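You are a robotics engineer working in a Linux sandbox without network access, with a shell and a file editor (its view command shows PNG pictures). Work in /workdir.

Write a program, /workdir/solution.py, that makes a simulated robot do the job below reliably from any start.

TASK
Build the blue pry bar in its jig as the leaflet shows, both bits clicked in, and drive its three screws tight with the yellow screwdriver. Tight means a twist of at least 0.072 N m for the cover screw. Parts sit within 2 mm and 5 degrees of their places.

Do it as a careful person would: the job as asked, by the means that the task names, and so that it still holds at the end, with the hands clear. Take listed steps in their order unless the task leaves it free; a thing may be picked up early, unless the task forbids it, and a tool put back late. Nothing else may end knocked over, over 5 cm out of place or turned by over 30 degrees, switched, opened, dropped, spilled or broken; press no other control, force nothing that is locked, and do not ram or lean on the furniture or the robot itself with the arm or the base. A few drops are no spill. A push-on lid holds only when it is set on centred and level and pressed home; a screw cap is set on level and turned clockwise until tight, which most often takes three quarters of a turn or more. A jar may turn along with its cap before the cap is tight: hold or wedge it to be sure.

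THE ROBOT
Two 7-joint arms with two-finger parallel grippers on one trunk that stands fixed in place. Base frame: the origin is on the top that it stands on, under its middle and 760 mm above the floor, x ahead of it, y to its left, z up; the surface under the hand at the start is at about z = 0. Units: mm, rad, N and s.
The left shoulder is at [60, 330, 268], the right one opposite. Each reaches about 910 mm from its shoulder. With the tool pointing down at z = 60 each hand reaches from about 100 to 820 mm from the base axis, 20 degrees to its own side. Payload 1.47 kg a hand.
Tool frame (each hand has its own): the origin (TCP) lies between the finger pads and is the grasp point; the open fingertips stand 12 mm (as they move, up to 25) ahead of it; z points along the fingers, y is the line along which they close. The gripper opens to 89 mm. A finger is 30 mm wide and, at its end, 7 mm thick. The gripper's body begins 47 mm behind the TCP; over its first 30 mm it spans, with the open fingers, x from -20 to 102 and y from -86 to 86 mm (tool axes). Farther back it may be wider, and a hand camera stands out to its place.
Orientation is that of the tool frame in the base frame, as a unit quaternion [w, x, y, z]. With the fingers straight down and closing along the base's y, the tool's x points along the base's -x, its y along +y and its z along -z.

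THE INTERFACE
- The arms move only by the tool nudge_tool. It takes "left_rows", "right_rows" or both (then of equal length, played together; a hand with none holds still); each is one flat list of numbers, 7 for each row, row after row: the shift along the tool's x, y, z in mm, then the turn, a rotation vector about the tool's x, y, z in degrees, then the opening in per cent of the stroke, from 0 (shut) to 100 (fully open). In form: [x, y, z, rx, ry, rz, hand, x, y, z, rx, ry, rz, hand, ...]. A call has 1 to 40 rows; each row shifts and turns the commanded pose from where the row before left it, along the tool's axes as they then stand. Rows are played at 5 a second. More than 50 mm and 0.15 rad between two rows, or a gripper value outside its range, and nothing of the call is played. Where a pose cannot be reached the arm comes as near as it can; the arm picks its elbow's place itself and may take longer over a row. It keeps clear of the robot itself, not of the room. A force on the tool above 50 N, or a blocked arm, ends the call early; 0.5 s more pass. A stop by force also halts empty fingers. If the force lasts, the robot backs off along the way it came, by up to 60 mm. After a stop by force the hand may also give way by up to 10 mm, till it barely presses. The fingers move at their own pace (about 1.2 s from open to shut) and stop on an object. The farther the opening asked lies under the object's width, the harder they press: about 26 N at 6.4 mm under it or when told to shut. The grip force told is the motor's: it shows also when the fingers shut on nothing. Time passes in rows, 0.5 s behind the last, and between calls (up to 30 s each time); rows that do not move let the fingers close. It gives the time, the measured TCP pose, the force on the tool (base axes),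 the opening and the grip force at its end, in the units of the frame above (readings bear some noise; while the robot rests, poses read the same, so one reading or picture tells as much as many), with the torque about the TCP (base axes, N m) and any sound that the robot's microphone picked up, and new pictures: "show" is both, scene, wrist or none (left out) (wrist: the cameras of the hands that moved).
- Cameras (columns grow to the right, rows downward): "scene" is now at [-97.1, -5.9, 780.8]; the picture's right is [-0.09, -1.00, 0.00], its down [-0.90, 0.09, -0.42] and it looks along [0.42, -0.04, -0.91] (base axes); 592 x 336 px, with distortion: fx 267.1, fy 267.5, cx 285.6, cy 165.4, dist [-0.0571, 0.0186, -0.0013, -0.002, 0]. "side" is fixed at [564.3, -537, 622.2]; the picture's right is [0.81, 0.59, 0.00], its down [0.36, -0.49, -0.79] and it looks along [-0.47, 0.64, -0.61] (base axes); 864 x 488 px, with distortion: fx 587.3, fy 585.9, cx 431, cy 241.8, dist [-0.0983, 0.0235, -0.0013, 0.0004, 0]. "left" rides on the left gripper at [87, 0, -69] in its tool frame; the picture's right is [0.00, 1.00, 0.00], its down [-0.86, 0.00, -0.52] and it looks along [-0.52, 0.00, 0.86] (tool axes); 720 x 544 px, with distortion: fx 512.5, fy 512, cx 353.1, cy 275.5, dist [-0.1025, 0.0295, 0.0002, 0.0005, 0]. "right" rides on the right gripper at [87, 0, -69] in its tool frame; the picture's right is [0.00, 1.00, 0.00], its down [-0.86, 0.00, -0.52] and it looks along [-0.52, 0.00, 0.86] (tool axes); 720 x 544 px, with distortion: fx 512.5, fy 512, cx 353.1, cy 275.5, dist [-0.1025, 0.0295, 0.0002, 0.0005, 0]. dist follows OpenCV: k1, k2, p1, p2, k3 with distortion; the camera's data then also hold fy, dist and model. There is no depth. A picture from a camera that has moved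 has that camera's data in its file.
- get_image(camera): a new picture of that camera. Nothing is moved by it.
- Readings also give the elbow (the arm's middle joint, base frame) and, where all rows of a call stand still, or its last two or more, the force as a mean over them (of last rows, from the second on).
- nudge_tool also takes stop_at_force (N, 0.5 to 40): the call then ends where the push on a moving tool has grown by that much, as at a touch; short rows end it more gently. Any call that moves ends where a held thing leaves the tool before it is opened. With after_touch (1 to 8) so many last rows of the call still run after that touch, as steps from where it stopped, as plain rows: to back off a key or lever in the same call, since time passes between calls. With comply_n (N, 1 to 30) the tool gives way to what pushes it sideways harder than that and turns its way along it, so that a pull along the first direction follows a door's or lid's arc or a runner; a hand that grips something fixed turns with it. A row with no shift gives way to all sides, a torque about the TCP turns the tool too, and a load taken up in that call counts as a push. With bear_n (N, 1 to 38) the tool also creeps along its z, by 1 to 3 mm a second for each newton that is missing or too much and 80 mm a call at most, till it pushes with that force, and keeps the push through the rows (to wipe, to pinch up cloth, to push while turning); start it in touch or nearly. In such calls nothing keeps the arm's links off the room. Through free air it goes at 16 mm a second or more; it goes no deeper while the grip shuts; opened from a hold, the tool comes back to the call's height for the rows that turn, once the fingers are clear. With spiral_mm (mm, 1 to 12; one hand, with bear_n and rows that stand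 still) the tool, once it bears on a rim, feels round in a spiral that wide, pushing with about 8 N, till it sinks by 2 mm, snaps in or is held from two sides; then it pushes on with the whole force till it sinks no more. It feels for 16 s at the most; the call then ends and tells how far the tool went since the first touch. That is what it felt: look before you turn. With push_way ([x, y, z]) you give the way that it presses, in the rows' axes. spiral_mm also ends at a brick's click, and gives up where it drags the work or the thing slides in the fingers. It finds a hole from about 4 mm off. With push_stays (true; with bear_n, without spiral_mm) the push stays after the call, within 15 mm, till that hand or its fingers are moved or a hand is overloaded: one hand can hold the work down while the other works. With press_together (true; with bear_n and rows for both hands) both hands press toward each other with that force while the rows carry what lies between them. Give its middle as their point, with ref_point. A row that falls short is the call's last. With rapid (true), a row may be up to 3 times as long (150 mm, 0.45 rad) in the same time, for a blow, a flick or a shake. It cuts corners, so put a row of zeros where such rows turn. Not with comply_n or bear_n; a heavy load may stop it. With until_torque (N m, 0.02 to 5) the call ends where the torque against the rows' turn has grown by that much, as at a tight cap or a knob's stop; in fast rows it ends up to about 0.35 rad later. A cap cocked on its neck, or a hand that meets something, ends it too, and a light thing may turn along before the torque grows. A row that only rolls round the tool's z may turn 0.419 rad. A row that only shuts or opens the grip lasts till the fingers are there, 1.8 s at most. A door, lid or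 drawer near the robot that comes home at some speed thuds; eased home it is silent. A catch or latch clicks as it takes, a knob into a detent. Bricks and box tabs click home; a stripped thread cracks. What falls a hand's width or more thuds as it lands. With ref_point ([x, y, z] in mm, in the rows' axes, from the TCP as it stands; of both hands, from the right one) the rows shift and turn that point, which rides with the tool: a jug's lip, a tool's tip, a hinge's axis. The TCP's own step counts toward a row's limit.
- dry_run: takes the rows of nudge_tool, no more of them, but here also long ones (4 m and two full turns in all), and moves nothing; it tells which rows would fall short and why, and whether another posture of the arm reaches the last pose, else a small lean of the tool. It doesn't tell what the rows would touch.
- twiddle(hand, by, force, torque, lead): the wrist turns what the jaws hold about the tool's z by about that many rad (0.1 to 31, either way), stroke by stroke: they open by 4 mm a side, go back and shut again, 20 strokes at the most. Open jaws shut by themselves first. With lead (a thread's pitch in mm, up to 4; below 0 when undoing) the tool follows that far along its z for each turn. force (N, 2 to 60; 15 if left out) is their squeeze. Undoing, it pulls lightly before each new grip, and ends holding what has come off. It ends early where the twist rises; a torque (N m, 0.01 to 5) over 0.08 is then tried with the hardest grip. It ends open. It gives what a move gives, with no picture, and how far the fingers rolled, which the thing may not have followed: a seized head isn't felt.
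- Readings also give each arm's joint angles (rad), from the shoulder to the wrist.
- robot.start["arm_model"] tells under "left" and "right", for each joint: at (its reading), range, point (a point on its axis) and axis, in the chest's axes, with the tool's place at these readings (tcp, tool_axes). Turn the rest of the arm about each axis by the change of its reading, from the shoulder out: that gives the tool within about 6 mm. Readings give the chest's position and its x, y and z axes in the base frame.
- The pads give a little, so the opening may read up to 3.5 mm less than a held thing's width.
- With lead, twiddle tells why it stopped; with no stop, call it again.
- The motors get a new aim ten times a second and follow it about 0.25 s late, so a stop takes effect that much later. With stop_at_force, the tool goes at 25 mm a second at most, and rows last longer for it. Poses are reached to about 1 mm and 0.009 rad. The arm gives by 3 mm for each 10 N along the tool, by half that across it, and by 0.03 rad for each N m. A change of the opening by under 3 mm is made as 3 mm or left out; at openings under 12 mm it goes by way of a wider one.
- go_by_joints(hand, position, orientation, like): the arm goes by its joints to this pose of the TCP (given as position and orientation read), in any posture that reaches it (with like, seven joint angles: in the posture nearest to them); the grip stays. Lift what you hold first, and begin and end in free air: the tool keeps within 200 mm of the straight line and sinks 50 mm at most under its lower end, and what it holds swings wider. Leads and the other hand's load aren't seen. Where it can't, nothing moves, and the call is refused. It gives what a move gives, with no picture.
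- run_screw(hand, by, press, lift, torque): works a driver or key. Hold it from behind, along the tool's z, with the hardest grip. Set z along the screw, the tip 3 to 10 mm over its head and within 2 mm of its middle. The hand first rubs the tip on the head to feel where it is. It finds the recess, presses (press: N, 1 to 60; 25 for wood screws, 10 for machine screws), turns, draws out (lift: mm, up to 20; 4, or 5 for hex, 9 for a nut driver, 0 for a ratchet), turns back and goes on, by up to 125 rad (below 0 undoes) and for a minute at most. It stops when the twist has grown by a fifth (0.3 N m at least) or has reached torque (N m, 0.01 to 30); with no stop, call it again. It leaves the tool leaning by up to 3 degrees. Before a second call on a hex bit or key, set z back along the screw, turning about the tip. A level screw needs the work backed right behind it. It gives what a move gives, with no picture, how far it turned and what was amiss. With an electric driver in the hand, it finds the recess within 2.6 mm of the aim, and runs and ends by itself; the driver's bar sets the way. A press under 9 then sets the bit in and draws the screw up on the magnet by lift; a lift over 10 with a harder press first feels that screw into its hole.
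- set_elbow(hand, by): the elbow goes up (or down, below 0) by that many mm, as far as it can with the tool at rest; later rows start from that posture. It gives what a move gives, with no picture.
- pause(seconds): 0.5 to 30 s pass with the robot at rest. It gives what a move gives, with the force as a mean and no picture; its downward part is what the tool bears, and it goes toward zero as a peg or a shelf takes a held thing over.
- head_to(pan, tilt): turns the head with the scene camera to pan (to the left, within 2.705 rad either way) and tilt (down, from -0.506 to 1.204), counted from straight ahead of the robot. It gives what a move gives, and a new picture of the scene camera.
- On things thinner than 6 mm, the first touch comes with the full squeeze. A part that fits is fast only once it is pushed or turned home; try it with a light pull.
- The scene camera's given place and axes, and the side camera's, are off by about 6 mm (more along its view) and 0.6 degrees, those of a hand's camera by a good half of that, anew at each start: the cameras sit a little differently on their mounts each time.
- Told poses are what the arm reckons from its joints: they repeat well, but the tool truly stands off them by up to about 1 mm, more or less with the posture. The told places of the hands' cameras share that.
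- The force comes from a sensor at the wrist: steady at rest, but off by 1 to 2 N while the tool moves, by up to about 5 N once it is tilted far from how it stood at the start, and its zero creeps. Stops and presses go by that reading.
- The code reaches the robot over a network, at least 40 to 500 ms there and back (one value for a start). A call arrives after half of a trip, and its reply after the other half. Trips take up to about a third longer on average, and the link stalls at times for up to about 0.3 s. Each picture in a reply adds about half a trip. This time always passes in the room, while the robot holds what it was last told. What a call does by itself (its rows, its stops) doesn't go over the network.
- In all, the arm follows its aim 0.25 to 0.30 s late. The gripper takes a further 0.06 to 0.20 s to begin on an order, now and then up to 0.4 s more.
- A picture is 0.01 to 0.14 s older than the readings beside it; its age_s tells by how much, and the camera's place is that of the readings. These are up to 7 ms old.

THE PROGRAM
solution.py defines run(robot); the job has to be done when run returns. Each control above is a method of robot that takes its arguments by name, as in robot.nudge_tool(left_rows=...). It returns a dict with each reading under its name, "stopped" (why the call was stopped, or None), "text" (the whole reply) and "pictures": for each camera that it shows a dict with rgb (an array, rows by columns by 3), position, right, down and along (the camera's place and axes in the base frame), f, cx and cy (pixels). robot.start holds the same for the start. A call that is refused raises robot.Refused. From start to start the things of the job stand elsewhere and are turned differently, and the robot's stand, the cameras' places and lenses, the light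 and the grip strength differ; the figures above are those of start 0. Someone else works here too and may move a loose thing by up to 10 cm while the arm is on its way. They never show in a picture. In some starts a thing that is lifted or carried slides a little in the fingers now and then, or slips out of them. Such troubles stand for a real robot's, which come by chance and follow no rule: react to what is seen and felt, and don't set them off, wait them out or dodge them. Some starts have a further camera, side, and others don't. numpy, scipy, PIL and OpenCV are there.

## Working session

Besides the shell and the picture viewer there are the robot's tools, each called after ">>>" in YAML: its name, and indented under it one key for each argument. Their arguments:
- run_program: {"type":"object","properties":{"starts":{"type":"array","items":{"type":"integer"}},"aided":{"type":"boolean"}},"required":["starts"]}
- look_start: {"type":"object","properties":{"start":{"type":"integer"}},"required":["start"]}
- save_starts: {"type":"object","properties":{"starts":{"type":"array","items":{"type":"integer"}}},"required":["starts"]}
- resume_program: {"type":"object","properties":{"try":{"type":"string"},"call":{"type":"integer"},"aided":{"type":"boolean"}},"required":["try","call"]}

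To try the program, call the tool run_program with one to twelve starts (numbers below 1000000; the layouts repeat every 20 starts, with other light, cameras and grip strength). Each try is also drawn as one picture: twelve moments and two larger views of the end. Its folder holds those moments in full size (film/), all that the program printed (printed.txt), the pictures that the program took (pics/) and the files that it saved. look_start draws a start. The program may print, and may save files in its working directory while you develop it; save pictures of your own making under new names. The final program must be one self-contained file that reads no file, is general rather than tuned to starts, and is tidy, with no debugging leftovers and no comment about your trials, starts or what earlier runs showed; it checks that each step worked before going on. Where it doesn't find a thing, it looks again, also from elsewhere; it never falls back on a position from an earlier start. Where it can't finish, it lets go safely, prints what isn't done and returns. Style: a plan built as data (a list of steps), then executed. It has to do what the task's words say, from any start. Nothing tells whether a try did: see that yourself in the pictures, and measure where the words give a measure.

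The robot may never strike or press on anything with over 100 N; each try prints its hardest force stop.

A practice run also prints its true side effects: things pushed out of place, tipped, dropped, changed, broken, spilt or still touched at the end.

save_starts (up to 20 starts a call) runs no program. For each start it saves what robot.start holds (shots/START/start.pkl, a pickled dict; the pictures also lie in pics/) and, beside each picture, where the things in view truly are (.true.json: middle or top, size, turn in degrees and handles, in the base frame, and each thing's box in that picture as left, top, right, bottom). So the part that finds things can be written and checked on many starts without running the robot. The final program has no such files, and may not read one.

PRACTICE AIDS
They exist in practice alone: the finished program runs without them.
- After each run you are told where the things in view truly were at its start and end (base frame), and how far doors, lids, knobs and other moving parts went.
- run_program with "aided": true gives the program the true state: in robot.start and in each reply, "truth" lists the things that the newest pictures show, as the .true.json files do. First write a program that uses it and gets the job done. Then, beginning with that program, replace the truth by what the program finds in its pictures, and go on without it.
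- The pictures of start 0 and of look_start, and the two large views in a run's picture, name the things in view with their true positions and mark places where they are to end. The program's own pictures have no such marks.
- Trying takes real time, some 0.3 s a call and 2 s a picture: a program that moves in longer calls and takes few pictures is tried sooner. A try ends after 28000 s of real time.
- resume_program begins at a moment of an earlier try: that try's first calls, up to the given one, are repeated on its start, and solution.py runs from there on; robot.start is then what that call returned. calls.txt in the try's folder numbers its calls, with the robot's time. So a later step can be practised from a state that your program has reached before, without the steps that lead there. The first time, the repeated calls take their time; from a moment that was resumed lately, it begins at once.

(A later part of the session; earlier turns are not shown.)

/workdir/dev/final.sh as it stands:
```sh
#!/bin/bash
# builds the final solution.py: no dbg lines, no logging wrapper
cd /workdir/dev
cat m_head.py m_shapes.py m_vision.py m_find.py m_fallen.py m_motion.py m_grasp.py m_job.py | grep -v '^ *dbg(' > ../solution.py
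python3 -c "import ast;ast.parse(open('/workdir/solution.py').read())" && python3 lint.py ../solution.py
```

```bash
cd /workdir; dev/final.sh; wc -l solution.py; cmp solution.py bak/final_0316.py && echo same; grep -n -i -E 'dbg|trial|start [0-9]|earlier run|debug|pickle|open\(|np\.load|imread|truth' solution.py | head -20; sed -n 1,80p solution.py
```

```text
lines 2405 longest 140 over 140: 0
2405 solution.py
same
import copy
import re
from collections import Counter, namedtuple
from functools import lru_cache
from itertools import product

import cv2
import numpy as np
from scipy.spatial import ConvexHull
from scipy.spatial.transform import Rotation


# ---------------------------------------------------------------- poses (4 x 4 matrices; mm and degrees)

def rot(axis, degrees):
    return Rotation.from_euler(axis, degrees, degrees=True).as_matrix()


def turn(vector):
    """The rotation matrix of a rotation vector in degrees."""
    return Rotation.from_rotvec(np.array(vector, float), degrees=True).as_matrix()


def turn_of(R):
    return Rotation.from_matrix(R).as_rotvec(degrees=True)


def pose(p=(0, 0, 0), R=None):
    T = np.eye(4)
    T[:3, 3] = p
    if R is not None:
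        T[:3, :3] = R
    return T


def flat(x, y, z, yaw=0.):
    return pose((x, y, z), rot('z', yaw))


def inv(T):
    return pose(-T[:3, :3].T @ T[:3, 3], T[:3, :3].T)


def carry(T, points):
    return np.asarray(points, float) @ T[:3, :3].T + T[:3, 3]


def raised(T, dz):
    return pose((0, 0, dz)) @ T


def norm(v):
    return np.linalg.norm(v, axis=-1)


def unit(v):
    v = np.asarray(v, float)
    return v / np.maximum(norm(v), 1e-9)[..., None]


def wrap(degrees):
    return (degrees + 180.) % 360. - 180.


def bearing(v):
    return float(np.degrees(np.arctan2(v[1], v[0])))


def angle(a, b):
    return float(np.degrees(np.arccos(np.clip(unit(a) @ unit(b), -1, 1))))


def apart(A, B):
    return float(norm((A - B)[:2, 3]))


def steps(reach, step):
    """Evenly spaced values from -reach to reach, 0 among them."""
    n = int(np.ceil(reach / step))
    return np.arange(-n, n + 1) * float(step)
```

>>> run_program:
  starts: [516,517,518,519,520,521,522,523]

```text
start 516: the program ran to its end; ended at 1228 s after 364 calls; force stops 0; side effects: none; picture: runs/052_start516/film.png
truly, at the start (base frame, mm): pry bar jig middle [193.0, -170.0, 15.0], turned 127.0 degrees; pry bar back plate middle [248.0, 175.0, 24.0], turned -87.0 degrees; pry bar core middle [290.0, 172.0, 19.0], turned -87.0 degrees; pry bar cover plate middle [332.0, 180.0, 17.0], turned -87.0 degrees; pocket clip middle [202.0, 241.0, 19.0], turned -87.0 degrees; red banded bit middle [205.0, 187.0, 19.0], turned -87.0 degrees; green banded bit middle [207.0, 156.0, 19.0], turned -87.0 degrees; cover screw middle [209.0, 123.0, 18.0], turned -87.0 degrees; cover screw middle [211.0, 95.0, 18.0], turned -87.0 degrees; cover screw middle [200.0, 41.0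, 8.0], turned -23.0 degrees; pry bar leaflet middle [475.0, 0.0, 133.0], turned -90.0 degrees; cross screwdriver middle [330.0, -160.0, 15.0], turned -90.0 degrees; bunch of keys middle [630.0, 40.0, 3.0], turned -60.0 degrees; threadlocker cap middle [585.0, -330.0, 67.0], turned -80.0 degrees; steel parts dish middle [360.0, 405.0, 21.0], turned -90.0 degrees; parts board middle [269.0, 171.0, 11.0], turned -87.0 degrees
truly, at the end (base frame, mm): pry bar jig middle [193.0, -170.0, 15.0], turned 127.0 degrees; pry bar back plate middle [201.0, -181.0, 30.0], turned 127.0 degrees; pry bar core middle [193.0, -170.0, 29.0], turned 127.0 degrees; pry bar cover plate middle [201.0, -181.0, 33.0], turned 127.0 degrees; pocket clip middle [228.0, -218.0, 38.0], turned 127.0 degrees; red banded bit middle [194.0, -172.0, 30.0], turned 127.0 degrees; green banded bit middle [177.0, -149.0, 30.0], turned 127.0 degrees; cover screw middle [159.0, -124.0, 31.0], turned 4.0 degrees; cover screw middle [207.0, -190.0, 31.0], turned 11.0 degrees; cover screw middle [240.0, -234.0, 32.0], turned 35.0 degrees
truly, parts that move: kitchen scale tare button slides from 0 (shut) to 2 (open) mm: -0 at the start, -0 to -0 on the way, -0 at the end; calliper slide slides from 0 (shut) to 100 (open) mm: -0 at the start, -0 to -0 on the way, -0 at the end
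The pry bar is built.

start 517: the program ran to its end; ended at 2072 s after 552 calls; force stops 0; side effects: none; picture: runs/052_start517/film.png
truly, at the start (base frame, mm): pry bar jig middle [235.0, -200.0, 15.0], turned -90.0 degrees; pry bar back plate middle [247.0, 72.0, 24.0], turned -85.0 degrees; pry bar core middle [289.0, 71.0, 19.0], turned -85.0 degrees; pry bar cover plate middle [330.0, 80.0, 17.0], turned -85.0 degrees; pocket clip middle [199.0, 137.0, 19.0], turned -85.0 degrees; red banded bit middle [204.0, 84.0, 19.0], turned -85.0 degrees; green banded bit middle [206.0, 53.0, 19.0], turned -85.0 degrees; cover screw middle [209.0, 19.0, 18.0], turned -85.0 degrees; cover screw middle [212.0, -8.0, 18.0], turned -85.0 degrees; cover screw middle [214.0, -36.0, 18.0], turned -85.0 degrees; pry bar leaflet middle [475.0, -100.0, 133.0], turned -90.0 degrees; steel parts dish middle [360.0, 305.0, 21.0], turned -90.0 degrees; cross screwdriver middle [319.0, -263.0, 15.0], turned -85.0 degrees; parts board middle [268.0, 69.0, 11.0], turned -85.0 degrees; wallet middle [660.0, 70.0, 9.0], turned -83.0 degrees; threadlocker cap middle [585.0, -430.0, 67.0], turned -80.0 degrees
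truly, at the end (base frame, mm): pry bar jig middle [235.0, -200.0, 15.0], turned -90.0 degrees; pry bar back plate middle [235.0, -187.0, 30.0], turned -90.0 degrees; pry bar core middle [235.0, -201.0, 29.0], turned -91.0 degrees; pry bar cover plate middle [235.0, -187.0, 33.0], turned -91.0 degrees; pocket clip middle [235.0, -141.0, 38.0], turned -92.0 degrees; red banded bit middle [235.0, -198.0, 30.0], turned -91.0 degrees; green banded bit middle [234.0, -228.0, 30.0], turned -91.0 degrees; cover screw middle [234.0, -258.0, 31.0], turned 151.0 degrees; cover screw middle [235.0, -176.0, 31.0], turned 66.0 degrees; cover screw middle [235.0, -122.0, 32.0], turned 158.0 degrees
truly, parts that move: calliper slide slides from 0 (shut) to 100 (open) mm: -0 at the start, -0 to -0 on the way, -0 at the end; kitchen scale tare button slides from 0 (shut) to 2 (open) mm: -0 at the start, -0 to -0 on the way, -0 at the end
The pry bar is built.

start 518: the program ran to its end; ended at 1334 s after 399 calls; force stops 0; side effects: none; picture: runs/052_start518/film.png
truly, at the start (base frame, mm): pry bar jig middle [220.0, -265.0, 15.0], turned 110.0 degrees; pry bar back plate middle [253.0, 69.0, 24.0], turned -90.0 degrees; pry bar core middle [295.0, 64.0, 19.0], turned -90.0 degrees; pry bar cover plate middle [337.0, 70.0, 17.0], turned -90.0 degrees; pocket clip middle [211.0, 138.0, 19.0], turned -90.0 degrees; red banded bit middle [211.0, 84.0, 19.0], turned -90.0 degrees; green banded bit middle [211.0, 53.0, 19.0], turned -90.0 degrees; cover screw middle [211.0, 19.0, 18.0], turned -90.0 degrees; cover screw middle [211.0, -9.0, 18.0], turned -90.0 degrees; cover screw middle [211.0, -37.0, 18.0], turned -90.0 degrees; pry bar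 leaflet middle [475.0, -100.0, 133.0], turned -90.0 degrees; parts board middle [274.0, 64.0, 11.0], turned -90.0 degrees; wallet middle [660.0, 70.0, 9.0], turned -83.0 degrees; cross screwdriver middle [334.0, -270.0, 15.0], turned -90.0 degrees; bunch of keys middle [630.0, -60.0, 3.0], turned -60.0 degrees; steel parts dish middle [360.0, 305.0, 21.0], turned -90.0 degrees
truly, at the end (base frame, mm): pry bar jig middle [252.0, -259.0, 15.0], turned 109.0 degrees; pry bar back plate middle [257.0, -272.0, 30.0], turned 110.0 degrees; pry bar core middle [252.0, -260.0, 29.0], turned 110.0 degrees; pry bar cover plate middle [257.0, -272.0, 33.0], turned 110.0 degrees; pocket clip middle [272.0, -316.0, 38.0], turned 109.0 degrees; red banded bit middle [253.0, -263.0, 30.0], turned 110.0 degrees; green banded bit middle [243.0, -235.0, 30.0], turned 110.0 degrees; cover screw middle [279.0, -334.0, 32.0], turned -8.0 degrees; cover screw middle [233.0, -206.0, 31.0], turned -106.0 degrees; cover screw middle [260.0, -283.0, 31.0], turned -100.0 degrees
truly, parts that move: calliper slide slides from 0 (shut) to 100 (open) mm: -0 at the start, -0 to -0 on the way, -0 at the end; kitchen scale tare button slides from 0 (shut) to 2 (open) mm: -0 at the start, -0 to -0 on the way, -0 at the end
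The pry bar is built.

start 519: the program ran to its end; ended at 1165 s after 326 calls; force stops 0; side effects: none; picture: runs/052_start519/film.png
truly, at the start (base frame, mm): pry bar jig middle [187.0, -121.0, 15.0], turned 154.0 degrees; pry bar back plate middle [237.0, 177.0, 24.0], turned -87.0 degrees; pry bar core middle [279.0, 174.0, 19.0], turned -87.0 degrees; pry bar cover plate middle [321.0, 182.0, 17.0], turned -87.0 degrees; pocket clip middle [191.0, 243.0, 19.0], turned -87.0 degrees; red banded bit middle [194.0, 189.0, 19.0], turned -87.0 degrees; green banded bit middle [196.0, 158.0, 19.0], turned -87.0 degrees; cover screw middle [198.0, 125.0, 18.0], turned -87.0 degrees; cover screw middle [199.0, 97.0, 18.0], turned -87.0 degrees; cover screw middle [201.0, 69.0, 18.0], turned -87.0 degrees; pry bar leaflet middle [475.0, 0.0, 133.0], turned -90.0 degrees; steel parts dish middle [360.0, 405.0, 21.0], turned -90.0 degrees; cross screwdriver middle [330.0, -160.0, 15.0], turned -90.0 degrees; wristwatch middle [610.0, -140.0, 5.0], turned -93.0 degrees; parts board middle [258.0, 172.0, 11.0], turned -87.0 degrees; vernier calliper middle [219.0, 452.0, 3.0], turned -90.0 degrees
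truly, at the end (base frame, mm): pry bar jig middle [187.0, -121.0, 15.0], turned 154.0 degrees; pry bar back plate middle [200.0, -127.0, 30.0], turned 154.0 degrees; pry bar core middle [187.0, -121.0, 29.0], turned 154.0 degrees; pry bar cover plate middle [199.0, -127.0, 33.0], turned 154.0 degrees; pocket clip middle [241.0, -146.0, 38.0], turned 152.0 degrees; red banded bit middle [190.0, -122.0, 30.0], turned 154.0 degrees; green banded bit middle [163.0, -109.0, 30.0], turned 154.0 degrees; cover screw middle [210.0, -132.0, 31.0], turned 37.0 degrees; cover screw middle [136.0, -97.0, 31.0], turned 30.0 degrees; cover screw middle [259.0, -155.0, 32.0], turned 36.0 degrees
truly, parts that move: calliper slide slides from 0 (shut) to 100 (open) mm: -0 at the start, -0 to -0 on the way, -0 at the end; kitchen scale tare button slides from 0 (shut) to 2 (open) mm: -0 at the start, -0 to -0 on the way, -0 at the end
The pry bar is built.

start 520: the program ran to its end; ended at 1686 s after 422 calls; force stops 0; side effects: none; picture: runs/052_start520/film.png
truly, at the start (base frame, mm): pry bar jig middle [195.0, -109.0, 15.0], turned -118.0 degrees; pry bar back plate middle [249.0, 180.0, 24.0], turned 92.0 degrees; pry bar core middle [290.0, 176.0, 19.0], turned -88.0 degrees; pry bar cover plate middle [332.0, 183.0, 17.0], turned -88.0 degrees; pocket clip middle [204.0, 247.0, 19.0], turned -88.0 degrees; red banded bit middle [206.0, 193.0, 19.0], turned -88.0 degrees; green banded bit middle [207.0, 162.0, 19.0], turned -88.0 degrees; cover screw middle [201.0, 29.0, 8.0], turned -154.0 degrees; cover screw middle [209.0, 101.0, 18.0], turned -88.0 degrees; cover screw middle [210.0, 73.0, 18.0], turned -88.0 degrees; pry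 bar leaflet middle [475.0, 0.0, 133.0], turned -90.0 degrees; steel parts dish middle [360.0, 405.0, 21.0], turned -90.0 degrees; bunch of keys middle [630.0, 40.0, 3.0], turned -60.0 degrees; tip-end screw middle [491.0, 588.0, 25.0], turned -88.0 degrees; kitchen scale tare button middle [392.0, 570.0, 19.0], slid to -0.0 (shut 0.0, open 2.0); cross screwdriver middle [321.0, -167.0, 15.0], turned -97.0 degrees
truly, at the end (base frame, mm): pry bar jig middle [195.0, -109.0, 15.0], turned -118.0 degrees; pry bar back plate middle [202.0, -97.0, 30.0], turned -118.0 degrees; pry bar core middle [195.0, -109.0, 29.0], turned -118.0 degrees; pry bar cover plate middle [202.0, -97.0, 33.0], turned -118.0 degrees; pocket clip middle [224.0, -57.0, 38.0], turned -119.0 degrees; red banded bit middle [197.0, -106.0, 30.0], turned -118.0 degrees; green banded bit middle [183.0, -132.0, 30.0], turned -118.0 degrees; cover screw middle [233.0, -40.0, 32.0], turned 50.0 degrees; cover screw middle [168.0, -159.0, 31.0], turned 123.0 degrees; cover screw middle [207.0, -87.0, 31.0], turned 126.0 degrees
truly, parts that move: kitchen scale tare button slides from 0 (shut) to 2 (open) mm: -0 at the start, -0 to -0 on the way, -0 at the end; calliper slide slides from 0 (shut) to 100 (open) mm: -0 at the start, -0 to -0 on the way, -0 at the end
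The pry bar is built.

start 521: the program ran to its end; ended at 1492 s after 421 calls; force stops 0; side effects: none; picture: runs/052_start521/film.png
truly, at the start (base frame, mm): pry bar jig middle [235.0, -200.0, 15.0], turned -90.0 degrees; pry bar back plate middle [333.0, 129.0, 27.0], turned 99.0 degrees; pry bar core middle [287.0, 69.0, 19.0], turned -90.0 degrees; pry bar cover plate middle [329.0, 75.0, 17.0], turned -90.0 degrees; pocket clip middle [203.0, 144.0, 19.0], turned -90.0 degrees; red banded bit middle [203.0, 90.0, 19.0], turned -90.0 degrees; green banded bit middle [203.0, 59.0, 19.0], turned -90.0 degrees; cover screw middle [203.0, 26.0, 18.0], turned -90.0 degrees; cover screw middle [203.0, -2.0, 18.0], turned -90.0 degrees; cover screw middle [202.0, -30.0, 18.0], turned -90.0 degrees; pry bar leaflet middle [475.0, -100.0, 133.0], turned -90.0 degrees; steel parts dish middle [360.0, 305.0, 21.0], turned -90.0 degrees; parts board middle [266.0, 69.0, 11.0], turned -90.0 degrees; wallet middle [660.0, 70.0, 9.0], turned -83.0 degrees; cross screwdriver middle [337.0, -257.0, 15.0], turned -86.0 degrees; polishing cloth middle [630.0, 331.0, 1.0], its own corners [[524.0, 431.0, 1.0], [527.0, 237.0, 1.0], [724.0, 237.0, 2.0], [722.0, 432.0, 2.0]], 100% lying open
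truly, at the end (base frame, mm): pry bar jig middle [235.0, -200.0, 15.0], turned -90.0 degrees; pry bar back plate middle [235.0, -187.0, 30.0], turned -90.0 degrees; pry bar core middle [235.0, -201.0, 29.0], turned -90.0 degrees; pry bar cover plate middle [235.0, -187.0, 33.0], turned -90.0 degrees; pocket clip middle [235.0, -141.0, 38.0], turned -91.0 degrees; red banded bit middle [235.0, -197.0, 30.0], turned -90.0 degrees; green banded bit middle [235.0, -228.0, 31.0], turned -90.0 degrees; cover screw middle [235.0, -121.0, 32.0], turned 151.0 degrees; cover screw middle [234.0, -257.0, 31.0], turned 143.0 degrees; cover screw middle [235.0, -175.0, 31.0], turned 61.0 degrees
truly, parts that move: calliper slide slides from 0 (shut) to 100 (open) mm: -0 at the start, -0 to -0 on the way, -0 at the end; kitchen scale tare button slides from 0 (shut) to 2 (open) mm: -0 at the start, -0 to -0 on the way, -0 at the end
The pry bar is built.

start 522: the program ran to its end; ended at 1530 s after 435 calls; force stops 0; side effects: none; picture: runs/052_start522/film.png
truly, at the start (base frame, mm): pry bar jig middle [198.0, -257.0, 15.0], turned -90.0 degrees; pry bar back plate middle [247.0, 93.0, 24.0], turned -92.0 degrees; pry bar core middle [289.0, 86.0, 19.0], turned -92.0 degrees; pry bar cover plate middle [331.0, 90.0, 17.0], turned -92.0 degrees; pocket clip middle [207.0, 163.0, 19.0], turned -92.0 degrees; red banded bit middle [205.0, 109.0, 19.0], turned -92.0 degrees; green banded bit middle [204.0, 78.0, 19.0], turned -92.0 degrees; cover screw middle [218.0, -71.0, 8.0], turned -38.0 degrees; cover screw middle [202.0, 17.0, 18.0], turned -92.0 degrees; cover screw middle [202.0, -11.0, 18.0], turned -92.0 degrees; pry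 bar leaflet middle [475.0, -100.0, 133.0], turned -90.0 degrees; cross screwdriver middle [302.0, -266.0, 15.0], turned -102.0 degrees; steel parts dish middle [360.0, 305.0, 21.0], turned -90.0 degrees; parts board middle [268.0, 87.0, 11.0], turned -92.0 degrees; wallet middle [660.0, 70.0, 9.0], turned -83.0 degrees; polishing cloth middle [630.0, 331.0, 1.0], its own corners [[524.0, 431.0, 1.0], [527.0, 237.0, 1.0], [724.0, 237.0, 2.0], [722.0, 432.0, 2.0]], 100% lying open
truly, at the end (base frame, mm): pry bar jig middle [196.0, -257.0, 15.0], turned -91.0 degrees; pry bar back plate middle [197.0, -244.0, 30.0], turned -91.0 degrees; pry bar core middle [196.0, -257.0, 29.0], turned -91.0 degrees; pry bar cover plate middle [197.0, -244.0, 33.0], turned -91.0 degrees; pocket clip middle [198.0, -197.0, 38.0], turned -89.0 degrees; red banded bit middle [197.0, -254.0, 30.0], turned -91.0 degrees; green banded bit middle [196.0, -285.0, 30.0], turned -91.0 degrees; cover screw middle [198.0, -178.0, 32.0], turned -151.0 degrees; cover screw middle [197.0, -232.0, 31.0], turned 61.0 degrees; cover screw middle [196.0, -314.0, 31.0], turned 51.0 degrees
truly, parts that move: calliper slide slides from 0 (shut) to 100 (open) mm: -0 at the start, -0 to -0 on the way, -0 at the end; kitchen scale tare button slides from 0 (shut) to 2 (open) mm: -0 at the start, -0 to -0 on the way, -0 at the end
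The pry bar is built.

start 523: the program ran to its end; ended at 1415 s after 399 calls; force stops 0; side effects: none; picture: runs/052_start523/film.png
truly, at the start (base frame, mm): pry bar jig middle [195.0, -146.0, 15.0], turned -86.0 degrees; pry bar back plate middle [242.0, 186.0, 24.0], turned -94.0 degrees; pry bar core middle [284.0, 177.0, 19.0], turned -94.0 degrees; pry bar cover plate middle [326.0, 180.0, 17.0], turned -94.0 degrees; pocket clip middle [205.0, 257.0, 19.0], turned -94.0 degrees; red banded bit middle [201.0, 203.0, 19.0], turned -94.0 degrees; green banded bit middle [199.0, 172.0, 19.0], turned -94.0 degrees; pry bar leaflet middle [475.0, 0.0, 133.0], turned -90.0 degrees; steel parts dish middle [360.0, 405.0, 21.0], turned -90.0 degrees; tip-end screw middle [437.0, 591.0, 25.0], turned -103.0 degrees; cross bit middle [443.0, 615.0, 24.0], turned -103.0 degrees; cross screwdriver middle [328.0, -163.0, 15.0], turned -83.0 degrees; pocket pry bar middle [448.0, 638.0, 22.0], turned -103.0 degrees; flat bit middle [450.0, 649.0, 24.0], turned -103.0 degrees; pry bar cover plate middle [451.0, 650.0, 26.0], turned -103.0 degrees; polishing cloth middle [630.0, 431.0, 1.0], its own corners [[524.0, 532.0, 1.0], [526.0, 337.0, 1.0], [724.0, 337.0, 2.0], [721.0, 532.0, 2.0]], 100% lying open
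truly, at the end (base frame, mm): pry bar jig middle [195.0, -146.0, 15.0], turned -87.0 degrees; pry bar back plate middle [194.0, -133.0, 30.0], turned -86.0 degrees; pry bar core middle [195.0, -146.0, 29.0], turned -87.0 degrees; pry bar cover plate middle [194.0, -133.0, 33.0], turned -87.0 degrees; pocket clip middle [192.0, -87.0, 38.0], turned -87.0 degrees; red banded bit middle [195.0, -143.0, 30.0], turned -87.0 degrees; green banded bit middle [197.0, -172.0, 30.0], turned -87.0 degrees; cover screw middle [190.0, -67.0, 32.0], turned 89.0 degrees; cover screw middle [194.0, -121.0, 31.0], turned 144.0 degrees; cover screw middle [199.0, -203.0, 31.0], turned 144.0 degrees
truly, parts that move: calliper slide slides from 0 (shut) to 100 (open) mm: -0 at the start, -0 to -0 on the way, -0 at the end
The pry bar is built.
```

```bash
cd /workdir; ls runs/052_start521; head -c 1500 runs/052_start521/calls.txt; echo; for s in 516 517 518 519 520 521 522 523; do echo "== $s"; cat runs/052_start$s/printed.txt; grep -i -c 'click' runs/052_start$s/calls.txt; grep -i -E 'left the tool|thud|crack' runs/052_start$s/calls.txt | cut -c1-200; done
```

```text
calls.txt
film
film.png
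pics
printed.txt
solution.py
1 3.5 s go_by_joints
2 6.3 s go_by_joints
3 8.7 s go_by_joints
4 10.2 s nudge_tool
5 13.9 s go_by_joints
6 17.7 s go_by_joints
7 18.7 s nudge_tool
8 20.7 s nudge_tool
9 22.6 s nudge_tool
10 26.3 s go_by_joints
11 28.8 s go_by_joints
12 31.4 s go_by_joints
13 33.8 s go_by_joints
14 36.3 s go_by_joints
15 40.2 s go_by_joints
16 41.2 s nudge_tool
17 43.3 s nudge_tool
18 45.1 s nudge_tool
19 50.1 s go_by_joints
20 51.9 s nudge_tool
21 53.8 s nudge_tool
22 55.7 s nudge_tool
23 68.9 s nudge_tool
24 72.3 s nudge_tool
25 74.0 s nudge_tool
26 77.6 s nudge_tool
27 79.0 s nudge_tool
28 80.5 s nudge_tool
29 86.1 s nudge_tool
30 87.1 s nudge_tool
31 88.8 s nudge_tool
32 91.7 s nudge_tool
33 93.1 s nudge_tool
34 94.5 s nudge_tool
35 96.2 s nudge_tool
36 97.4 s nudge_tool
37 102.3 s nudge_tool
38 103.9 s go_by_joints
39 106.5 s go_by_joints
40 109.0 s go_by_joints
41 111.4 s go_by_joints
42 113.9 s go_by_joints
43 116.5 s nudge_tool
44 118.9 s nudge_tool
45 120.6 s nudge_tool
46 124.2 s nudge_tool
47 125.9 s nudge_tool
48 127.3 s nudge_tool
49 130.5 s nudge_tool
50 131.5 s nudge_tool
51 133.3 s nudge_tool
52 136.3 s nudge_tool
53 137.5 s nudge_tool
54 139.0 s nudge_tool
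55 140.6 s nudge_tool
56 141.8 s nudge_tool
57 144.8 s nudge_tool
58 146.5 s go_by_joints
59 149.0 s go_by_joints
60 151.4 s go_by_joints
61 153.8 s go_by_joints
62 156.5 s go_by_joints
63 160.4 s go_by_joints
64 161.4 s nudge_tool
65 163.3 s nudge_tool
66 165.2 s nudge_tool
67 174.8 s nudge_tool
68 177.2 s nudge_tool
69 178
== 516
The pry bar is built.
0
== 517
The pry bar is built.
0
== 518
The pry bar is built.
0
== 519
The pry bar is built.
0
== 520
The pry bar is built.
0
== 521
The pry bar is built.
0
== 522
The pry bar is built.
0
== 523
The pry bar is built.
0
```

View /workdir/runs/052_start521/film.png

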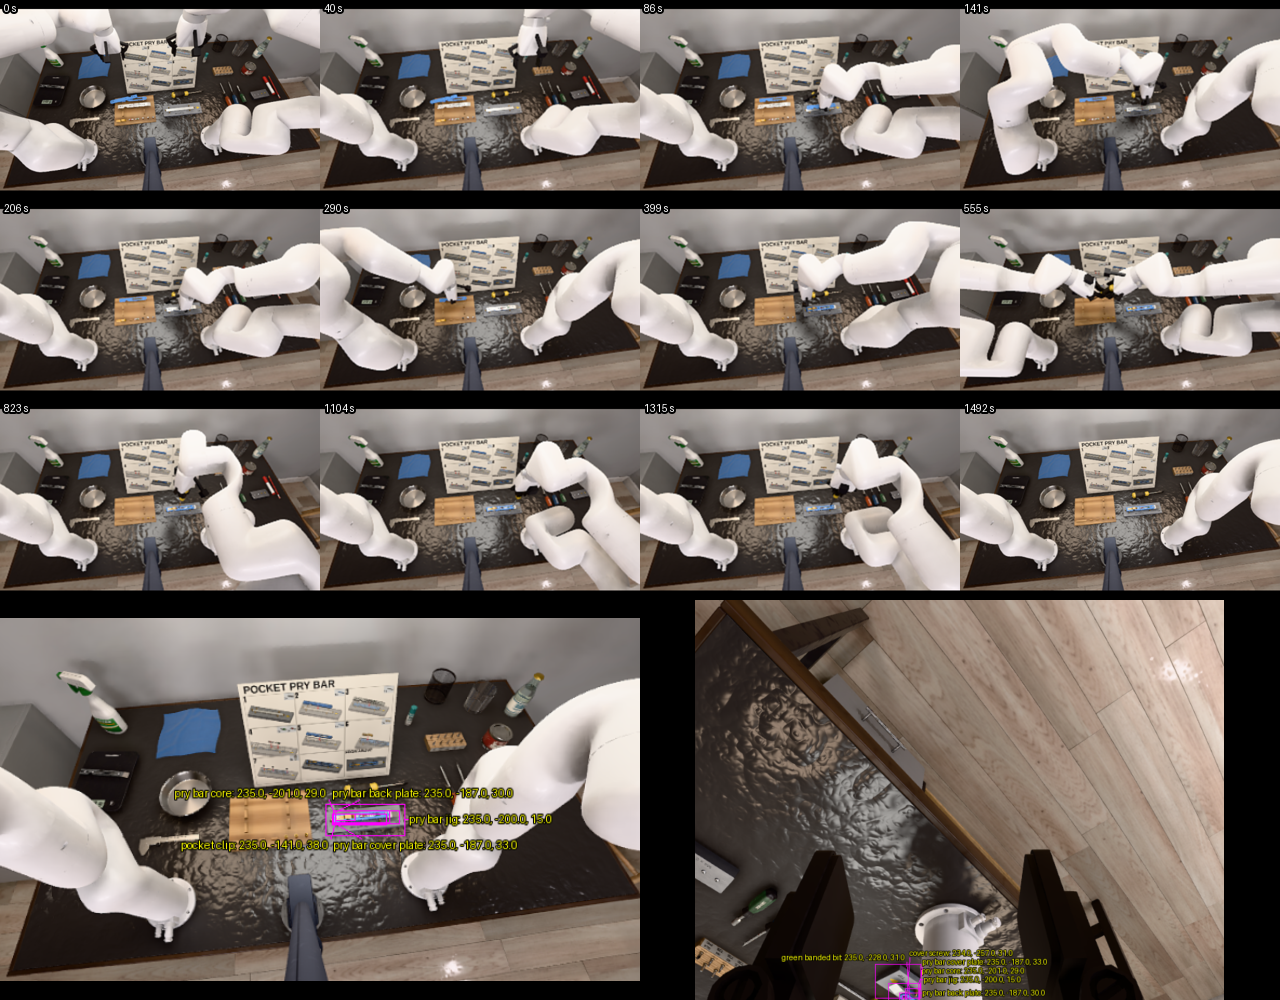

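```bash
cd /workdir; grep -n -i 'click' solution.py; grep -n 'def ' dev/m_job.py | head -100; ls runs/052_start521/pics | tail -30; ls runs/052_start521/pics | wc -l
```

```text
1318:CLICK_DEPTH, BIT_AIM, TUBE_WIDTH = 4.6, -.25, 8.
1788:        """Looks whether the part sits where it should, and if so notes its place; a bit may have clicked in already."""
1852:        """Presses on the bit with the shut fingertips, harder if it does not click."""
1861:            hand.feel(raised(goal, -CLICK_DEPTH - 2 - .4 * force), force)
1866:    def click(self, name):
1877:                self.built[name] = inv(self.jig) @ raised(self.seat(name), -CLICK_DEPTH)
1879:        raise Trouble(f'the {name} does not click in')
2358:    ('click the red bit in', Job.click, 'red bit'),
2360:    ('click the green bit in', Job.click, 'green bit'),
14:    def __init__(self, kind, seat, onto, hold, span, width, drop, lead, rests=()):
18:    def grasp(self, yaw):
50:def at_height(T, z):
54:def levelled(T):
58:def around(T, reach):
62:def from_jig(jig, points):
67:def driver_outline(T):
72:def kind_of(name):
76:def need(condition, trouble):
82:    def __init__(self, robot):
93:    def free_hands(self):
96:    def other(self, hand):
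99:    def swing_by(self, hand, stations):
108:    def park(self, hand):
119:    def use(self, hand):
127:    def clearing(self, T, height):
134:    def travel(self, T, height=TRAVEL):
142:    def beside(self, T, by):
148:    def survey(self, places=None):
163:    def check_camera(self, name):
178:    def note_bench(self):
184:    def overview(self):
188:    def assembly(self, with_jig=True):
200:    def sighted(self, kind, views, area=BENCH):
216:    def sight(self, kind):
226:    def find_jig(self):
236:    def see_jig(self, views, others=()):
247:    def seat(self, name):
253:    def ways(self, name, T, jig, step=90):
260:    def obstacles(self, with_driver):
272:    def free_shift(self, spare, obstacles):
281:    def make_room(self, name=None, T=None):
285:        def spare(jig, margin):
307:    def slide_jig(self, shift, points):
309:        def merit(way):
350:    def slide_jig_back(self):
362:    def stands_free(self, name, T):
366:    def choose(self, name, T):
370:        def merit(way):
384:    def likeliest(self, kind, found):
390:    def failures(self, name, hand, G):
393:    def locate(self, name):
434:    def pick_up(self, name, T, goal, width, margin, grounded=False):
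461:    def see_held(self, view):
480:    def set_in(self, name):
508:    def grasp_at(self, name, T):
513:    def over(self, name):
518:    def inspect(self, name):
524:    def seated(self, name):
543:    def fit(self, name):
564:    def snapped(self):
567:    def bit_offset(self, name):
576:    def shift_bit(self, name, by):
591:    def press_bit(self, name):
607:    def click(self, name):
625:    def neighbours(self, name, views, T):
633:    def ground(self, things=(), T=None, on_jig=1.):
640:    def fits_seat(self, name, hand, held):
646:    def best_grip(self, name, T, ground, looked=None):
659:        def merit(hand, worth, grip, held):
671:    def sweep(self, shape, T, ground):
675:        def merit(way):
696:    def look_closely(self, shape, T, yaw):
705:    def trace(self, name):
752:    def put_aside(self):
767:    def pick_fallen(self, name):
783:    def retrieve(self, name):
790:                def room(G):
803:    def meeting(self, giver, grasp):
812:    def hand_over(self, grasp, width=DRIVER_WIDTH, margin=28):
844:    def lay_down(self, T, height=CARRY):
856:    def driving(self):
860:    def restore_driver(self):
867:    def roll_driver(self, T):
884:    def lift_driver(self, hands):
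913:    def set_driver_aside(self):
921:        def room(T):
931:    def see_driver(self, giver, taker):
943:    def pass_driver_back(self):
949:    def take_driver(self):
964:    def note_tip(self, tip):
969:    def sighting(self, point, tip, distance):
975:    def see_tip(self):
994:    def aim_at(self, name):
998:        def before(distance):
1013:    def drive(self, name):
1033:    def see_bar(self, views):
1047:    def check_bar(self):
1059:    def return_driver(self):
1075:    def clear_hands(self):
1086:    def recover(self):
1141:def carry_out(job, action, *args):
1156:def run(robot):
404_right.json
404_right.png
405_right.json
405_right.png
414_right.json
414_right.png
415_right.json
415_right.png
424_right.json
424_right.png
425_right.json
425_right.png
426_right.json
426_right.png
434_right.json
434_right.png
435_right.json
435_right.png
446_left.json
446_left.png
447_left.json
447_left.png
456_left.json
456_left.png
474_left.json
474_left.png
475_left.json
475_left.png
476_left.json
476_left.png
230
```

```bash
cd /workdir; sed -n 520,624p dev/m_job.py; sed -n 1010,1060p dev/m_job.py; for s in 508 509 510 511 512 513 514 515; do echo == $s; grep -i -E 'click|snap' runs/051_start$s/dbg.txt | cut -c1-260 | head -6; done
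```

```text
        hand, over = self.hand, self.over(name)
        hand.opening = STROKE
        return [hand.look(*self.travel(self.beside(over, 45), CARRY)), hand.look(over)]

    def seated(self, name):
        """Looks whether the part sits where it should, and if so notes its place; a bit may have clicked in already."""
        part, views = PARTS[name], self.inspect(name)
        self.see_jig(views, [(part.shape, self.seat(name))])
        seat, rest = self.seat(name), [(self.assembly(), self.jig)]
        sigma = (1.5, 1.5, 2, .01, .01, .01) if part.kind == 'screw' else (1.5, 1.5, 2, 1, 1, 2)
        sight = unit((views[1].camera - seat)[:3, 3])
        lifts = [d * UP for d in (0, 2, 4)] + [d * way for way in (UP, sight) for d in (3, 6, 9) if 'bit' not in name]
        fits = [refine(views, part.shape, pose(lift) @ seat, sigma, rest)[0] for lift in lifts]
        share, T = max(((shown(views[('bit' in name):], part.shape, T, rest), T) for T in fits), key=lambda fit: fit[0])
        off, colour = inv(seat) @ T, colour_score(views[1], part.shape, T)
        dbg('  placed', share, colour, off, inv(self.jig @ BAR @ part.seat) @ T)
        if (all(np.greater((share, colour), (.38, .36) if part.kind == 'screw' else (.3, .6))) and norm(off[:2, 3]) < 1.9
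                and abs(off[2, 3]) < (3.5 if part.width < 10 else 1.8) and norm(turn_of(off[:3, :3])) < 5):
            self.built[name] = at_height(levelled(inv(self.jig) @ T), (BAR @ part.seat)[2, 3])
        elif 'bit' in name and self.snapped():
            self.built[name] = inv(self.jig) @ seat
        return name in self.built

    def fit(self, name):
        """Takes the part from where it lies ready or, after a mishap or two vain tries, from wherever it is.

        Where that search fails, a small part is looked for again as if it lay ready.
        """
        part = PARTS[name]
        self.doubts[name] += 1
        if self.doubts[name] < 3:
            T, grasp = self.locate(name)
            self.pick_up(name, T, raised(T @ grasp, 2.7 * (name == 'back plate' and abs(T[2, 3] - 16) > 1.5)), part.width, 10)
            self.emptied[name] = T
        else:
            self.use(max(self.ways(name, self.seat(name), self.jig), key=lambda w: min(w[0], 20) + 5 * (w[1] is self.hand))[1])
            if self.seated(name):
                return
            self.doubts[name] = 2 if name in PLATES else 1
            self.retrieve(name)
        self.doubts[name] = 2
        self.set_in(name)
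        need(self.seated(name), f'the {name} is not in its seat')

    def snapped(self):
        return self.left.snapped or self.right.snapped

    def bit_offset(self, name):
        """How far the bit lies toward its tip from the middle of its pocket, by its band and the pocket's dots."""
        self.hand.opening = STROKE
        view = self.hand.look(*self.travel(self.over(name), CARRY))
        self.see_jig([view])
        colour, seat = name.split()[0], self.seat(name)
        return (colour_middle(view, colour, seat @ pose((-3.05, 0, 3.2)), 6, (-1, 0, 1))
                - colour_middle(view, colour, seat @ pose((0, 0, -3)), 4.5, (-8.3, -7.6, -6.9, 6.9, 7.6, 8.3)))

    def shift_bit(self, name, by):
        """Takes the bit where it lies on its pocket and sets it down so much nearer its tip."""
        part, hand, seat = PARTS[name], self.hand, self.seat(name)
        goal = raised(self.grasp_at(name, seat), part.drop)
        hand.opening = part.width + 10
        hand.go(raised(goal, 25), raised(goal, 8))
        need(hand.feel(raised(goal, -1), 3.5) < 3.5, f'a finger met something at the {name}')
        hand.grip(0)
        dbg('  regrip', hand.gap, inv(goal) @ hand.at)
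        if hand.gap > 3:
            hand.land(pose(by * seat[:3, 0]) @ hand.at, np.zeros(3), .3)
        dbg('  shifted', by, hand.gap, inv(goal) @ hand.at)
        hand.let_go(8)
        hand.go(raised(hand.aim, 20), step=7)

    def press_bit(self, name):
        """Presses on the bit with the shut fingertips, harder if it does not click."""
        hand = self.hand
        top = self.seat(name) @ pose((-2, 0, 3.2 + finger_reach(0)))
        goal = pose(top[:3, 3], self.grasp_at(name, top)[:3, :3])
        hand.opening = 0
        hand.go(raised(goal, 25))
        hand.grip(0)
        hand.go(raised(goal, 4))
        for force in (15, 26):
            hand.feel(raised(goal, -CLICK_DEPTH - 2 - .4 * force), force)
            dbg('  press', hand.force, inv(goal) @ hand.at, bool(hand.reply['stopped']), self.snapped())
            if self.snapped():
                break
        hand.go(raised(goal, 25), step=8)

    def click(self, name):
        """Centres the bit on its pocket and presses it home."""
        for aim in (BIT_AIM, BIT_AIM - .3, BIT_AIM - .3):
            for _ in range(4):
                off = self.bit_offset(name) - aim
                dbg('  offset', off)
                if -.8 < off < .4 or self.snapped():
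                    break
                self.shift_bit(name, -off)
            self.press_bit(name)
            if self.snapped():
                self.left.snapped = self.right.snapped = False
                self.built[name] = inv(self.jig) @ raised(self.seat(name), -CLICK_DEPTH)
                return
        raise Trouble(f'the {name} does not click in')

    # ---- things that have fallen

        hand.go(raised(before(0), 7))
        hand.land(raised(before(0), 7), tip, .7)

    def drive(self, name):
        """Turns the screw till the twist is reached, and aims afresh to feel that it holds."""
        hand, stops = self.right, 0
        self.turned.setdefault(name, 0)
        for _ in range(20):
            self.take_driver()
            self.aim_at(name)
            reply = self.robot.run_screw(hand='right', by=60, press=10, lift=4, torque=TWIST)
            hand.read(reply)
            hand.reset()
            dbg('  turned', reply['turned'], reply['stopped'], carry(hand.at @ hand.held, (DRIVER_LENGTH, 0, 0)), angle(hand.at[:3, 2], -UP), hand.gap)
            self.turned[name] += reply['turned']
            hand.draw_out(22)
            hand.unwind()
            tight = 'twist has grown' in (reply['stopped'] or '')
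            stops = stops + 1 if tight and reply['turned'] < 1.5 else int(tight)
            if stops == (2 if self.turned[name] > 15 else 4):
                return
        raise Trouble(f'the {name} does not come tight')

    def see_bar(self, views):
        """Measures the jig and the finished bar apart; gives the pose of the jig that would go with the bar."""
        bar, jig = self.assembly(False), SHAPES['jig']
        start = views[-1].search(jig, self.jig, offsets((6, .7), (6, .7), None, None, None, (3, .5)), 2, [(bar, self.jig)])[0]
        self.jig, share = refine(views, jig, at_height(levelled(start), 0), (3, 3, 1.5, .2, .2, 2), [(bar, self.jig)])
        need(share > .3, 'the jig is not where it was')
        shifts = offsets((8, .7), (5, .7), None, None, None, (4, .5))
        starts = [self.jig] + [views[-1].search(bar, raised(self.jig, dz), shifts, 2)[0] for dz in (0, 2, 5)]
        fits = [refine(views, bar, T, (3, 3, 3, 2, 2, 2), [(jig, self.jig)])[0] for T in starts]
        score, T = max(((shown(views, bar, T, [(jig, self.jig)]) + .04 * (T is fits[0]), T) for T in fits), key=lambda fit: fit[0])
        dbg('  bar', share, score, inv(self.jig) @ T)
        need(score > .3, 'the bar is not in the jig')
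        return T

    def check_bar(self):
        """Looks whether the bar still lies down in its jig, and lays it in again if it has come to rest on a post."""
        name, ends = 'cover plate', carry(BAR, [(-80, 0, 13), (80, 0, 13)])
        self.use(max(self.free_hands(), key=lambda hand: max(hand.room(self.seat(name) @ PARTS[name].grasp(yaw)) for yaw in (0, 180))))
        for within in (1.9, 2.4, 2.9):
            T = self.see_bar(self.inspect(name))
            if norm(carry(T, ends) - carry(self.jig, ends)).max() < within:
                return
            self.pick_up(name, T @ self.built[name], self.grasp_at(name, T @ self.built[name]), PARTS[name].width, 10)
            self.lay_down(self.jig @ self.built[name])
        raise Trouble('the bar does not lie down in its jig')

    def return_driver(self):
        """Lays the screwdriver where it was found, and looks whether it lies there."""
== 508
#83 HEARD heard: snap
#109 HEARD heard: snap
== 509
#114 HEARD heard: snap
#140 HEARD heard: snap
== 510
#207 HEARD heard: snap
#227 HEARD heard: snap
== 511
#140 HEARD heard: snap
#160 HEARD heard: snap
== 512
#129 HEARD heard: snap
#149 HEARD heard: snap
== 513
#73 HEARD heard: snap
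#93 HEARD heard: snap
== 514
#122 HEARD heard: snap
#142 HEARD heard: snap
== 515
#96 HEARD heard: snap
#122 HEARD heard: snap
```

>>> run_program:
  starts: [524,525,526,527]

```text
start 524: the program ran to its end; ended at 4770 s after 1221 calls; force stops 2, the hardest at 62 N; side effects: cross screwdriver was pushed out of place; bit stand was pushed out of place; lever tin was pushed out of place; picture: runs/053_start524/film.png
truly, at the start (base frame, mm): pry bar jig middle [185.0, -250.0, 15.0], turned -90.0 degrees; pry bar back plate middle [181.0, 39.0, 24.0], turned -88.0 degrees; pry bar core middle [224.0, 35.0, 19.0], turned -88.0 degrees; pry bar cover plate middle [265.0, 42.0, 17.0], turned -88.0 degrees; pocket clip middle [137.0, 106.0, 19.0], turned -88.0 degrees; red banded bit middle [139.0, 52.0, 19.0], turned -88.0 degrees; green banded bit middle [140.0, 21.0, 19.0], turned -88.0 degrees; threadlocker cap middle [535.0, -480.0, 67.0], turned -80.0 degrees; pry bar leaflet middle [412.0, -169.0, 133.0], turned -91.0 degrees; threadlocker stick middle [535.0, -480.0, 34.0], turned -80.0 degrees; two millimetre hex bit middle [448.0, -532.0, 23.0], turned 0.0 degrees; size eight star bit middle [422.0, -532.0, 23.0], turned 0.0 degrees; two and a half millimetre hex bit middle [448.0, -556.0, 23.0], turned 0.0 degrees; size ten star bit middle [422.0, -556.0, 23.0], turned 0.0 degrees; three millimetre hex bit middle [448.0, -580.0, 23.0], turned 0.0 degrees; size fifteen star bit middle [422.0, -580.0, 23.0], turned 0.0 degrees
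truly, at the end (base frame, mm): pry bar jig middle [182.0, -250.0, 15.0], turned -91.0 degrees; pry bar back plate middle [182.0, -237.0, 30.0], turned -91.0 degrees; pry bar core middle [182.0, -250.0, 29.0], turned -91.0 degrees; pry bar cover plate middle [183.0, -237.0, 33.0], turned -92.0 degrees; pocket clip middle [183.0, -191.0, 38.0], turned -90.0 degrees; red banded bit middle [182.0, -248.0, 30.0], turned -91.0 degrees; green banded bit middle [182.0, -278.0, 31.0], turned -91.0 degrees; cover screw middle [184.0, -171.0, 32.0], turned -42.0 degrees; cover screw middle [183.0, -225.0, 31.0], turned -116.0 degrees; cover screw middle [181.0, -307.0, 31.0], turned 67.0 degrees
truly, parts that move: calliper slide slides from 0 (shut) to 100 (open) mm: -0 at the start, -0 to -0 on the way, -0 at the end; kitchen scale tare button slides from 0 (shut) to 2 (open) mm: -0 at the start, -0 to -0 on the way, -0 at the end; surface cleaner bottle trigger turns from 0 (shut) to 20 (open) degrees: -0 at the start, -0 to -0 on the way, -0 at the end
Could not put the screwdriver back: the screwdriver is not in sight.
Not done: put the screwdriver back.

start 525: the program ran to its end; ended at 2010 s after 518 calls; force stops 0; side effects: none; picture: runs/053_start525/film.png
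truly, at the start (base frame, mm): pry bar jig middle [210.0, -197.0, 15.0], turned -84.0 degrees; pry bar back plate middle [254.0, 70.0, 24.0], turned -90.0 degrees; pry bar core middle [296.0, 65.0, 19.0], turned -90.0 degrees; pry bar cover plate middle [338.0, 71.0, 17.0], turned -90.0 degrees; pocket clip middle [212.0, 139.0, 19.0], turned -90.0 degrees; red banded bit middle [212.0, 85.0, 19.0], turned -90.0 degrees; green banded bit middle [212.0, 54.0, 19.0], turned -90.0 degrees; cover screw middle [212.0, 21.0, 18.0], turned -90.0 degrees; cover screw middle [212.0, -7.0, 18.0], turned -90.0 degrees; cover screw middle [212.0, -35.0, 18.0], turned -90.0 degrees; pry bar leaflet middle [475.0, -100.0, 133.0], turned -90.0 degrees; cross screwdriver middle [336.0, -262.0, 15.0], turned -90.0 degrees; steel parts dish middle [360.0, 305.0, 21.0], turned -90.0 degrees; parts board middle [275.0, 65.0, 11.0], turned -90.0 degrees; wallet middle [660.0, 70.0, 9.0], turned -83.0 degrees; bunch of keys middle [630.0, -60.0, 3.0], turned -60.0 degrees
truly, at the end (base frame, mm): pry bar jig middle [210.0, -197.0, 15.0], turned -84.0 degrees; pry bar back plate middle [209.0, -184.0, 30.0], turned -84.0 degrees; pry bar core middle [210.0, -197.0, 29.0], turned -84.0 degrees; pry bar cover plate middle [209.0, -184.0, 33.0], turned -84.0 degrees; pocket clip middle [204.0, -138.0, 38.0], turned -84.0 degrees; red banded bit middle [210.0, -195.0, 30.0], turned -84.0 degrees; green banded bit middle [213.0, -224.0, 30.0], turned -84.0 degrees; cover screw middle [202.0, -119.0, 32.0], turned 152.0 degrees; cover screw middle [216.0, -254.0, 31.0], turned 151.0 degrees; cover screw middle [207.0, -173.0, 31.0], turned 156.0 degrees
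truly, parts that move: calliper slide slides from 0 (shut) to 100 (open) mm: -0 at the start, -0 to -0 on the way, -0 at the end; kitchen scale tare button slides from 0 (shut) to 2 (open) mm: -0 at the start, -0 to -0 on the way, -0 at the end
The pry bar is built.

start 526: the program ran to its end; ended at 1544 s after 414 calls; force stops 0; side effects: none; picture: runs/053_start526/film.png
truly, at the start (base frame, mm): pry bar jig middle [235.0, -250.0, 15.0], turned -90.0 degrees; pry bar back plate middle [254.0, 24.0, 24.0], turned -89.0 degrees; pry bar core middle [296.0, 20.0, 19.0], turned -89.0 degrees; pry bar cover plate middle [338.0, 27.0, 17.0], turned -89.0 degrees; pocket clip middle [210.0, 92.0, 19.0], turned -89.0 degrees; red banded bit middle [212.0, 38.0, 19.0], turned -89.0 degrees; green banded bit middle [212.0, 7.0, 19.0], turned -89.0 degrees; cover screw middle [213.0, -26.0, 18.0], turned -89.0 degrees; cover screw middle [214.0, -54.0, 18.0], turned -89.0 degrees; cover screw middle [215.0, -82.0, 18.0], turned -89.0 degrees; pry bar leaflet middle [475.0, -150.0, 133.0], turned -90.0 degrees; parts board middle [275.0, 19.0, 11.0], turned -89.0 degrees; wallet middle [660.0, 20.0, 9.0], turned -83.0 degrees; steel parts dish middle [360.0, 255.0, 21.0], turned -90.0 degrees; bunch of keys middle [630.0, -110.0, 3.0], turned -60.0 degrees; cross screwdriver middle [309.0, -318.0, 15.0], turned -88.0 degrees
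truly, at the end (base frame, mm): pry bar jig middle [235.0, -250.0, 15.0], turned -90.0 degrees; pry bar back plate middle [235.0, -236.0, 30.0], turned -90.0 degrees; pry bar core middle [235.0, -250.0, 29.0], turned -91.0 degrees; pry bar cover plate middle [235.0, -237.0, 33.0], turned -90.0 degrees; pocket clip middle [235.0, -191.0, 38.0], turned -90.0 degrees; red banded bit middle [235.0, -248.0, 30.0], turned -91.0 degrees; green banded bit middle [235.0, -277.0, 30.0], turned -91.0 degrees; cover screw middle [235.0, -225.0, 31.0], turned 146.0 degrees; cover screw middle [235.0, -307.0, 31.0], turned 152.0 degrees; cover screw middle [235.0, -171.0, 32.0], turned 143.0 degrees
truly, parts that move: calliper slide slides from 0 (shut) to 100 (open) mm: -0 at the start, -0 to -0 on the way, -0 at the end; kitchen scale tare button slides from 0 (shut) to 2 (open) mm: -0 at the start, -0 to -0 on the way, -0 at the end; surface cleaner bottle trigger turns from 0 (shut) to 20 (open) degrees: -0 at the start, -0 to -0 on the way, -0 at the end
The pry bar is built.

start 527: the program ran to its end; ended at 2257 s after 528 calls; force stops 0; side effects: none; picture: runs/053_start527/film.png
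truly, at the start (base frame, mm): pry bar jig middle [206.0, -150.0, 15.0], turned -100.0 degrees; pry bar back plate middle [242.0, 164.0, 24.0], turned -92.0 degrees; pry bar core middle [283.0, 157.0, 19.0], turned -92.0 degrees; pry bar cover plate middle [325.0, 162.0, 17.0], turned -92.0 degrees; pocket clip middle [202.0, 234.0, 19.0], turned -92.0 degrees; red banded bit middle [200.0, 180.0, 19.0], turned -92.0 degrees; green banded bit middle [199.0, 149.0, 19.0], turned -92.0 degrees; cover screw middle [198.0, 116.0, 18.0], turned -92.0 degrees; cover screw middle [197.0, 88.0, 18.0], turned -92.0 degrees; cover screw middle [196.0, 60.0, 18.0], turned -92.0 degrees; pry bar leaflet middle [475.0, 0.0, 133.0], turned -90.0 degrees; cross screwdriver middle [319.0, -170.0, 15.0], turned -103.0 degrees; steel parts dish middle [360.0, 405.0, 21.0], turned -90.0 degrees; wristwatch middle [610.0, -140.0, 5.0], turned -93.0 degrees; threadlocker cap middle [585.0, -330.0, 67.0], turned -80.0 degrees; kitchen scale tare button middle [366.0, 603.0, 19.0], slid to -0.0 (shut 0.0, open 2.0)
truly, at the end (base frame, mm): pry bar jig middle [206.0, -150.0, 15.0], turned -100.0 degrees; pry bar back plate middle [209.0, -137.0, 30.0], turned -100.0 degrees; pry bar core middle [206.0, -151.0, 29.0], turned -100.0 degrees; pry bar cover plate middle [209.0, -138.0, 33.0], turned -100.0 degrees; pocket clip middle [217.0, -92.0, 38.0], turned -103.0 degrees; red banded bit middle [207.0, -148.0, 30.0], turned -100.0 degrees; green banded bit middle [202.0, -178.0, 31.0], turned -100.0 degrees; cover screw middle [211.0, -126.0, 31.0], turned 135.0 degrees; cover screw middle [220.0, -73.0, 32.0], turned 152.0 degrees; cover screw middle [196.0, -207.0, 31.0], turned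 48.0 degrees
truly, parts that move: kitchen scale tare button slides from 0 (shut) to 2 (open) mm: -0 at the start, -0 to -0 on the way, -0 at the end; calliper slide slides from 0 (shut) to 100 (open) mm: -0 at the start, -0 to -0 on the way, -0 at the end
The pry bar is built.
```

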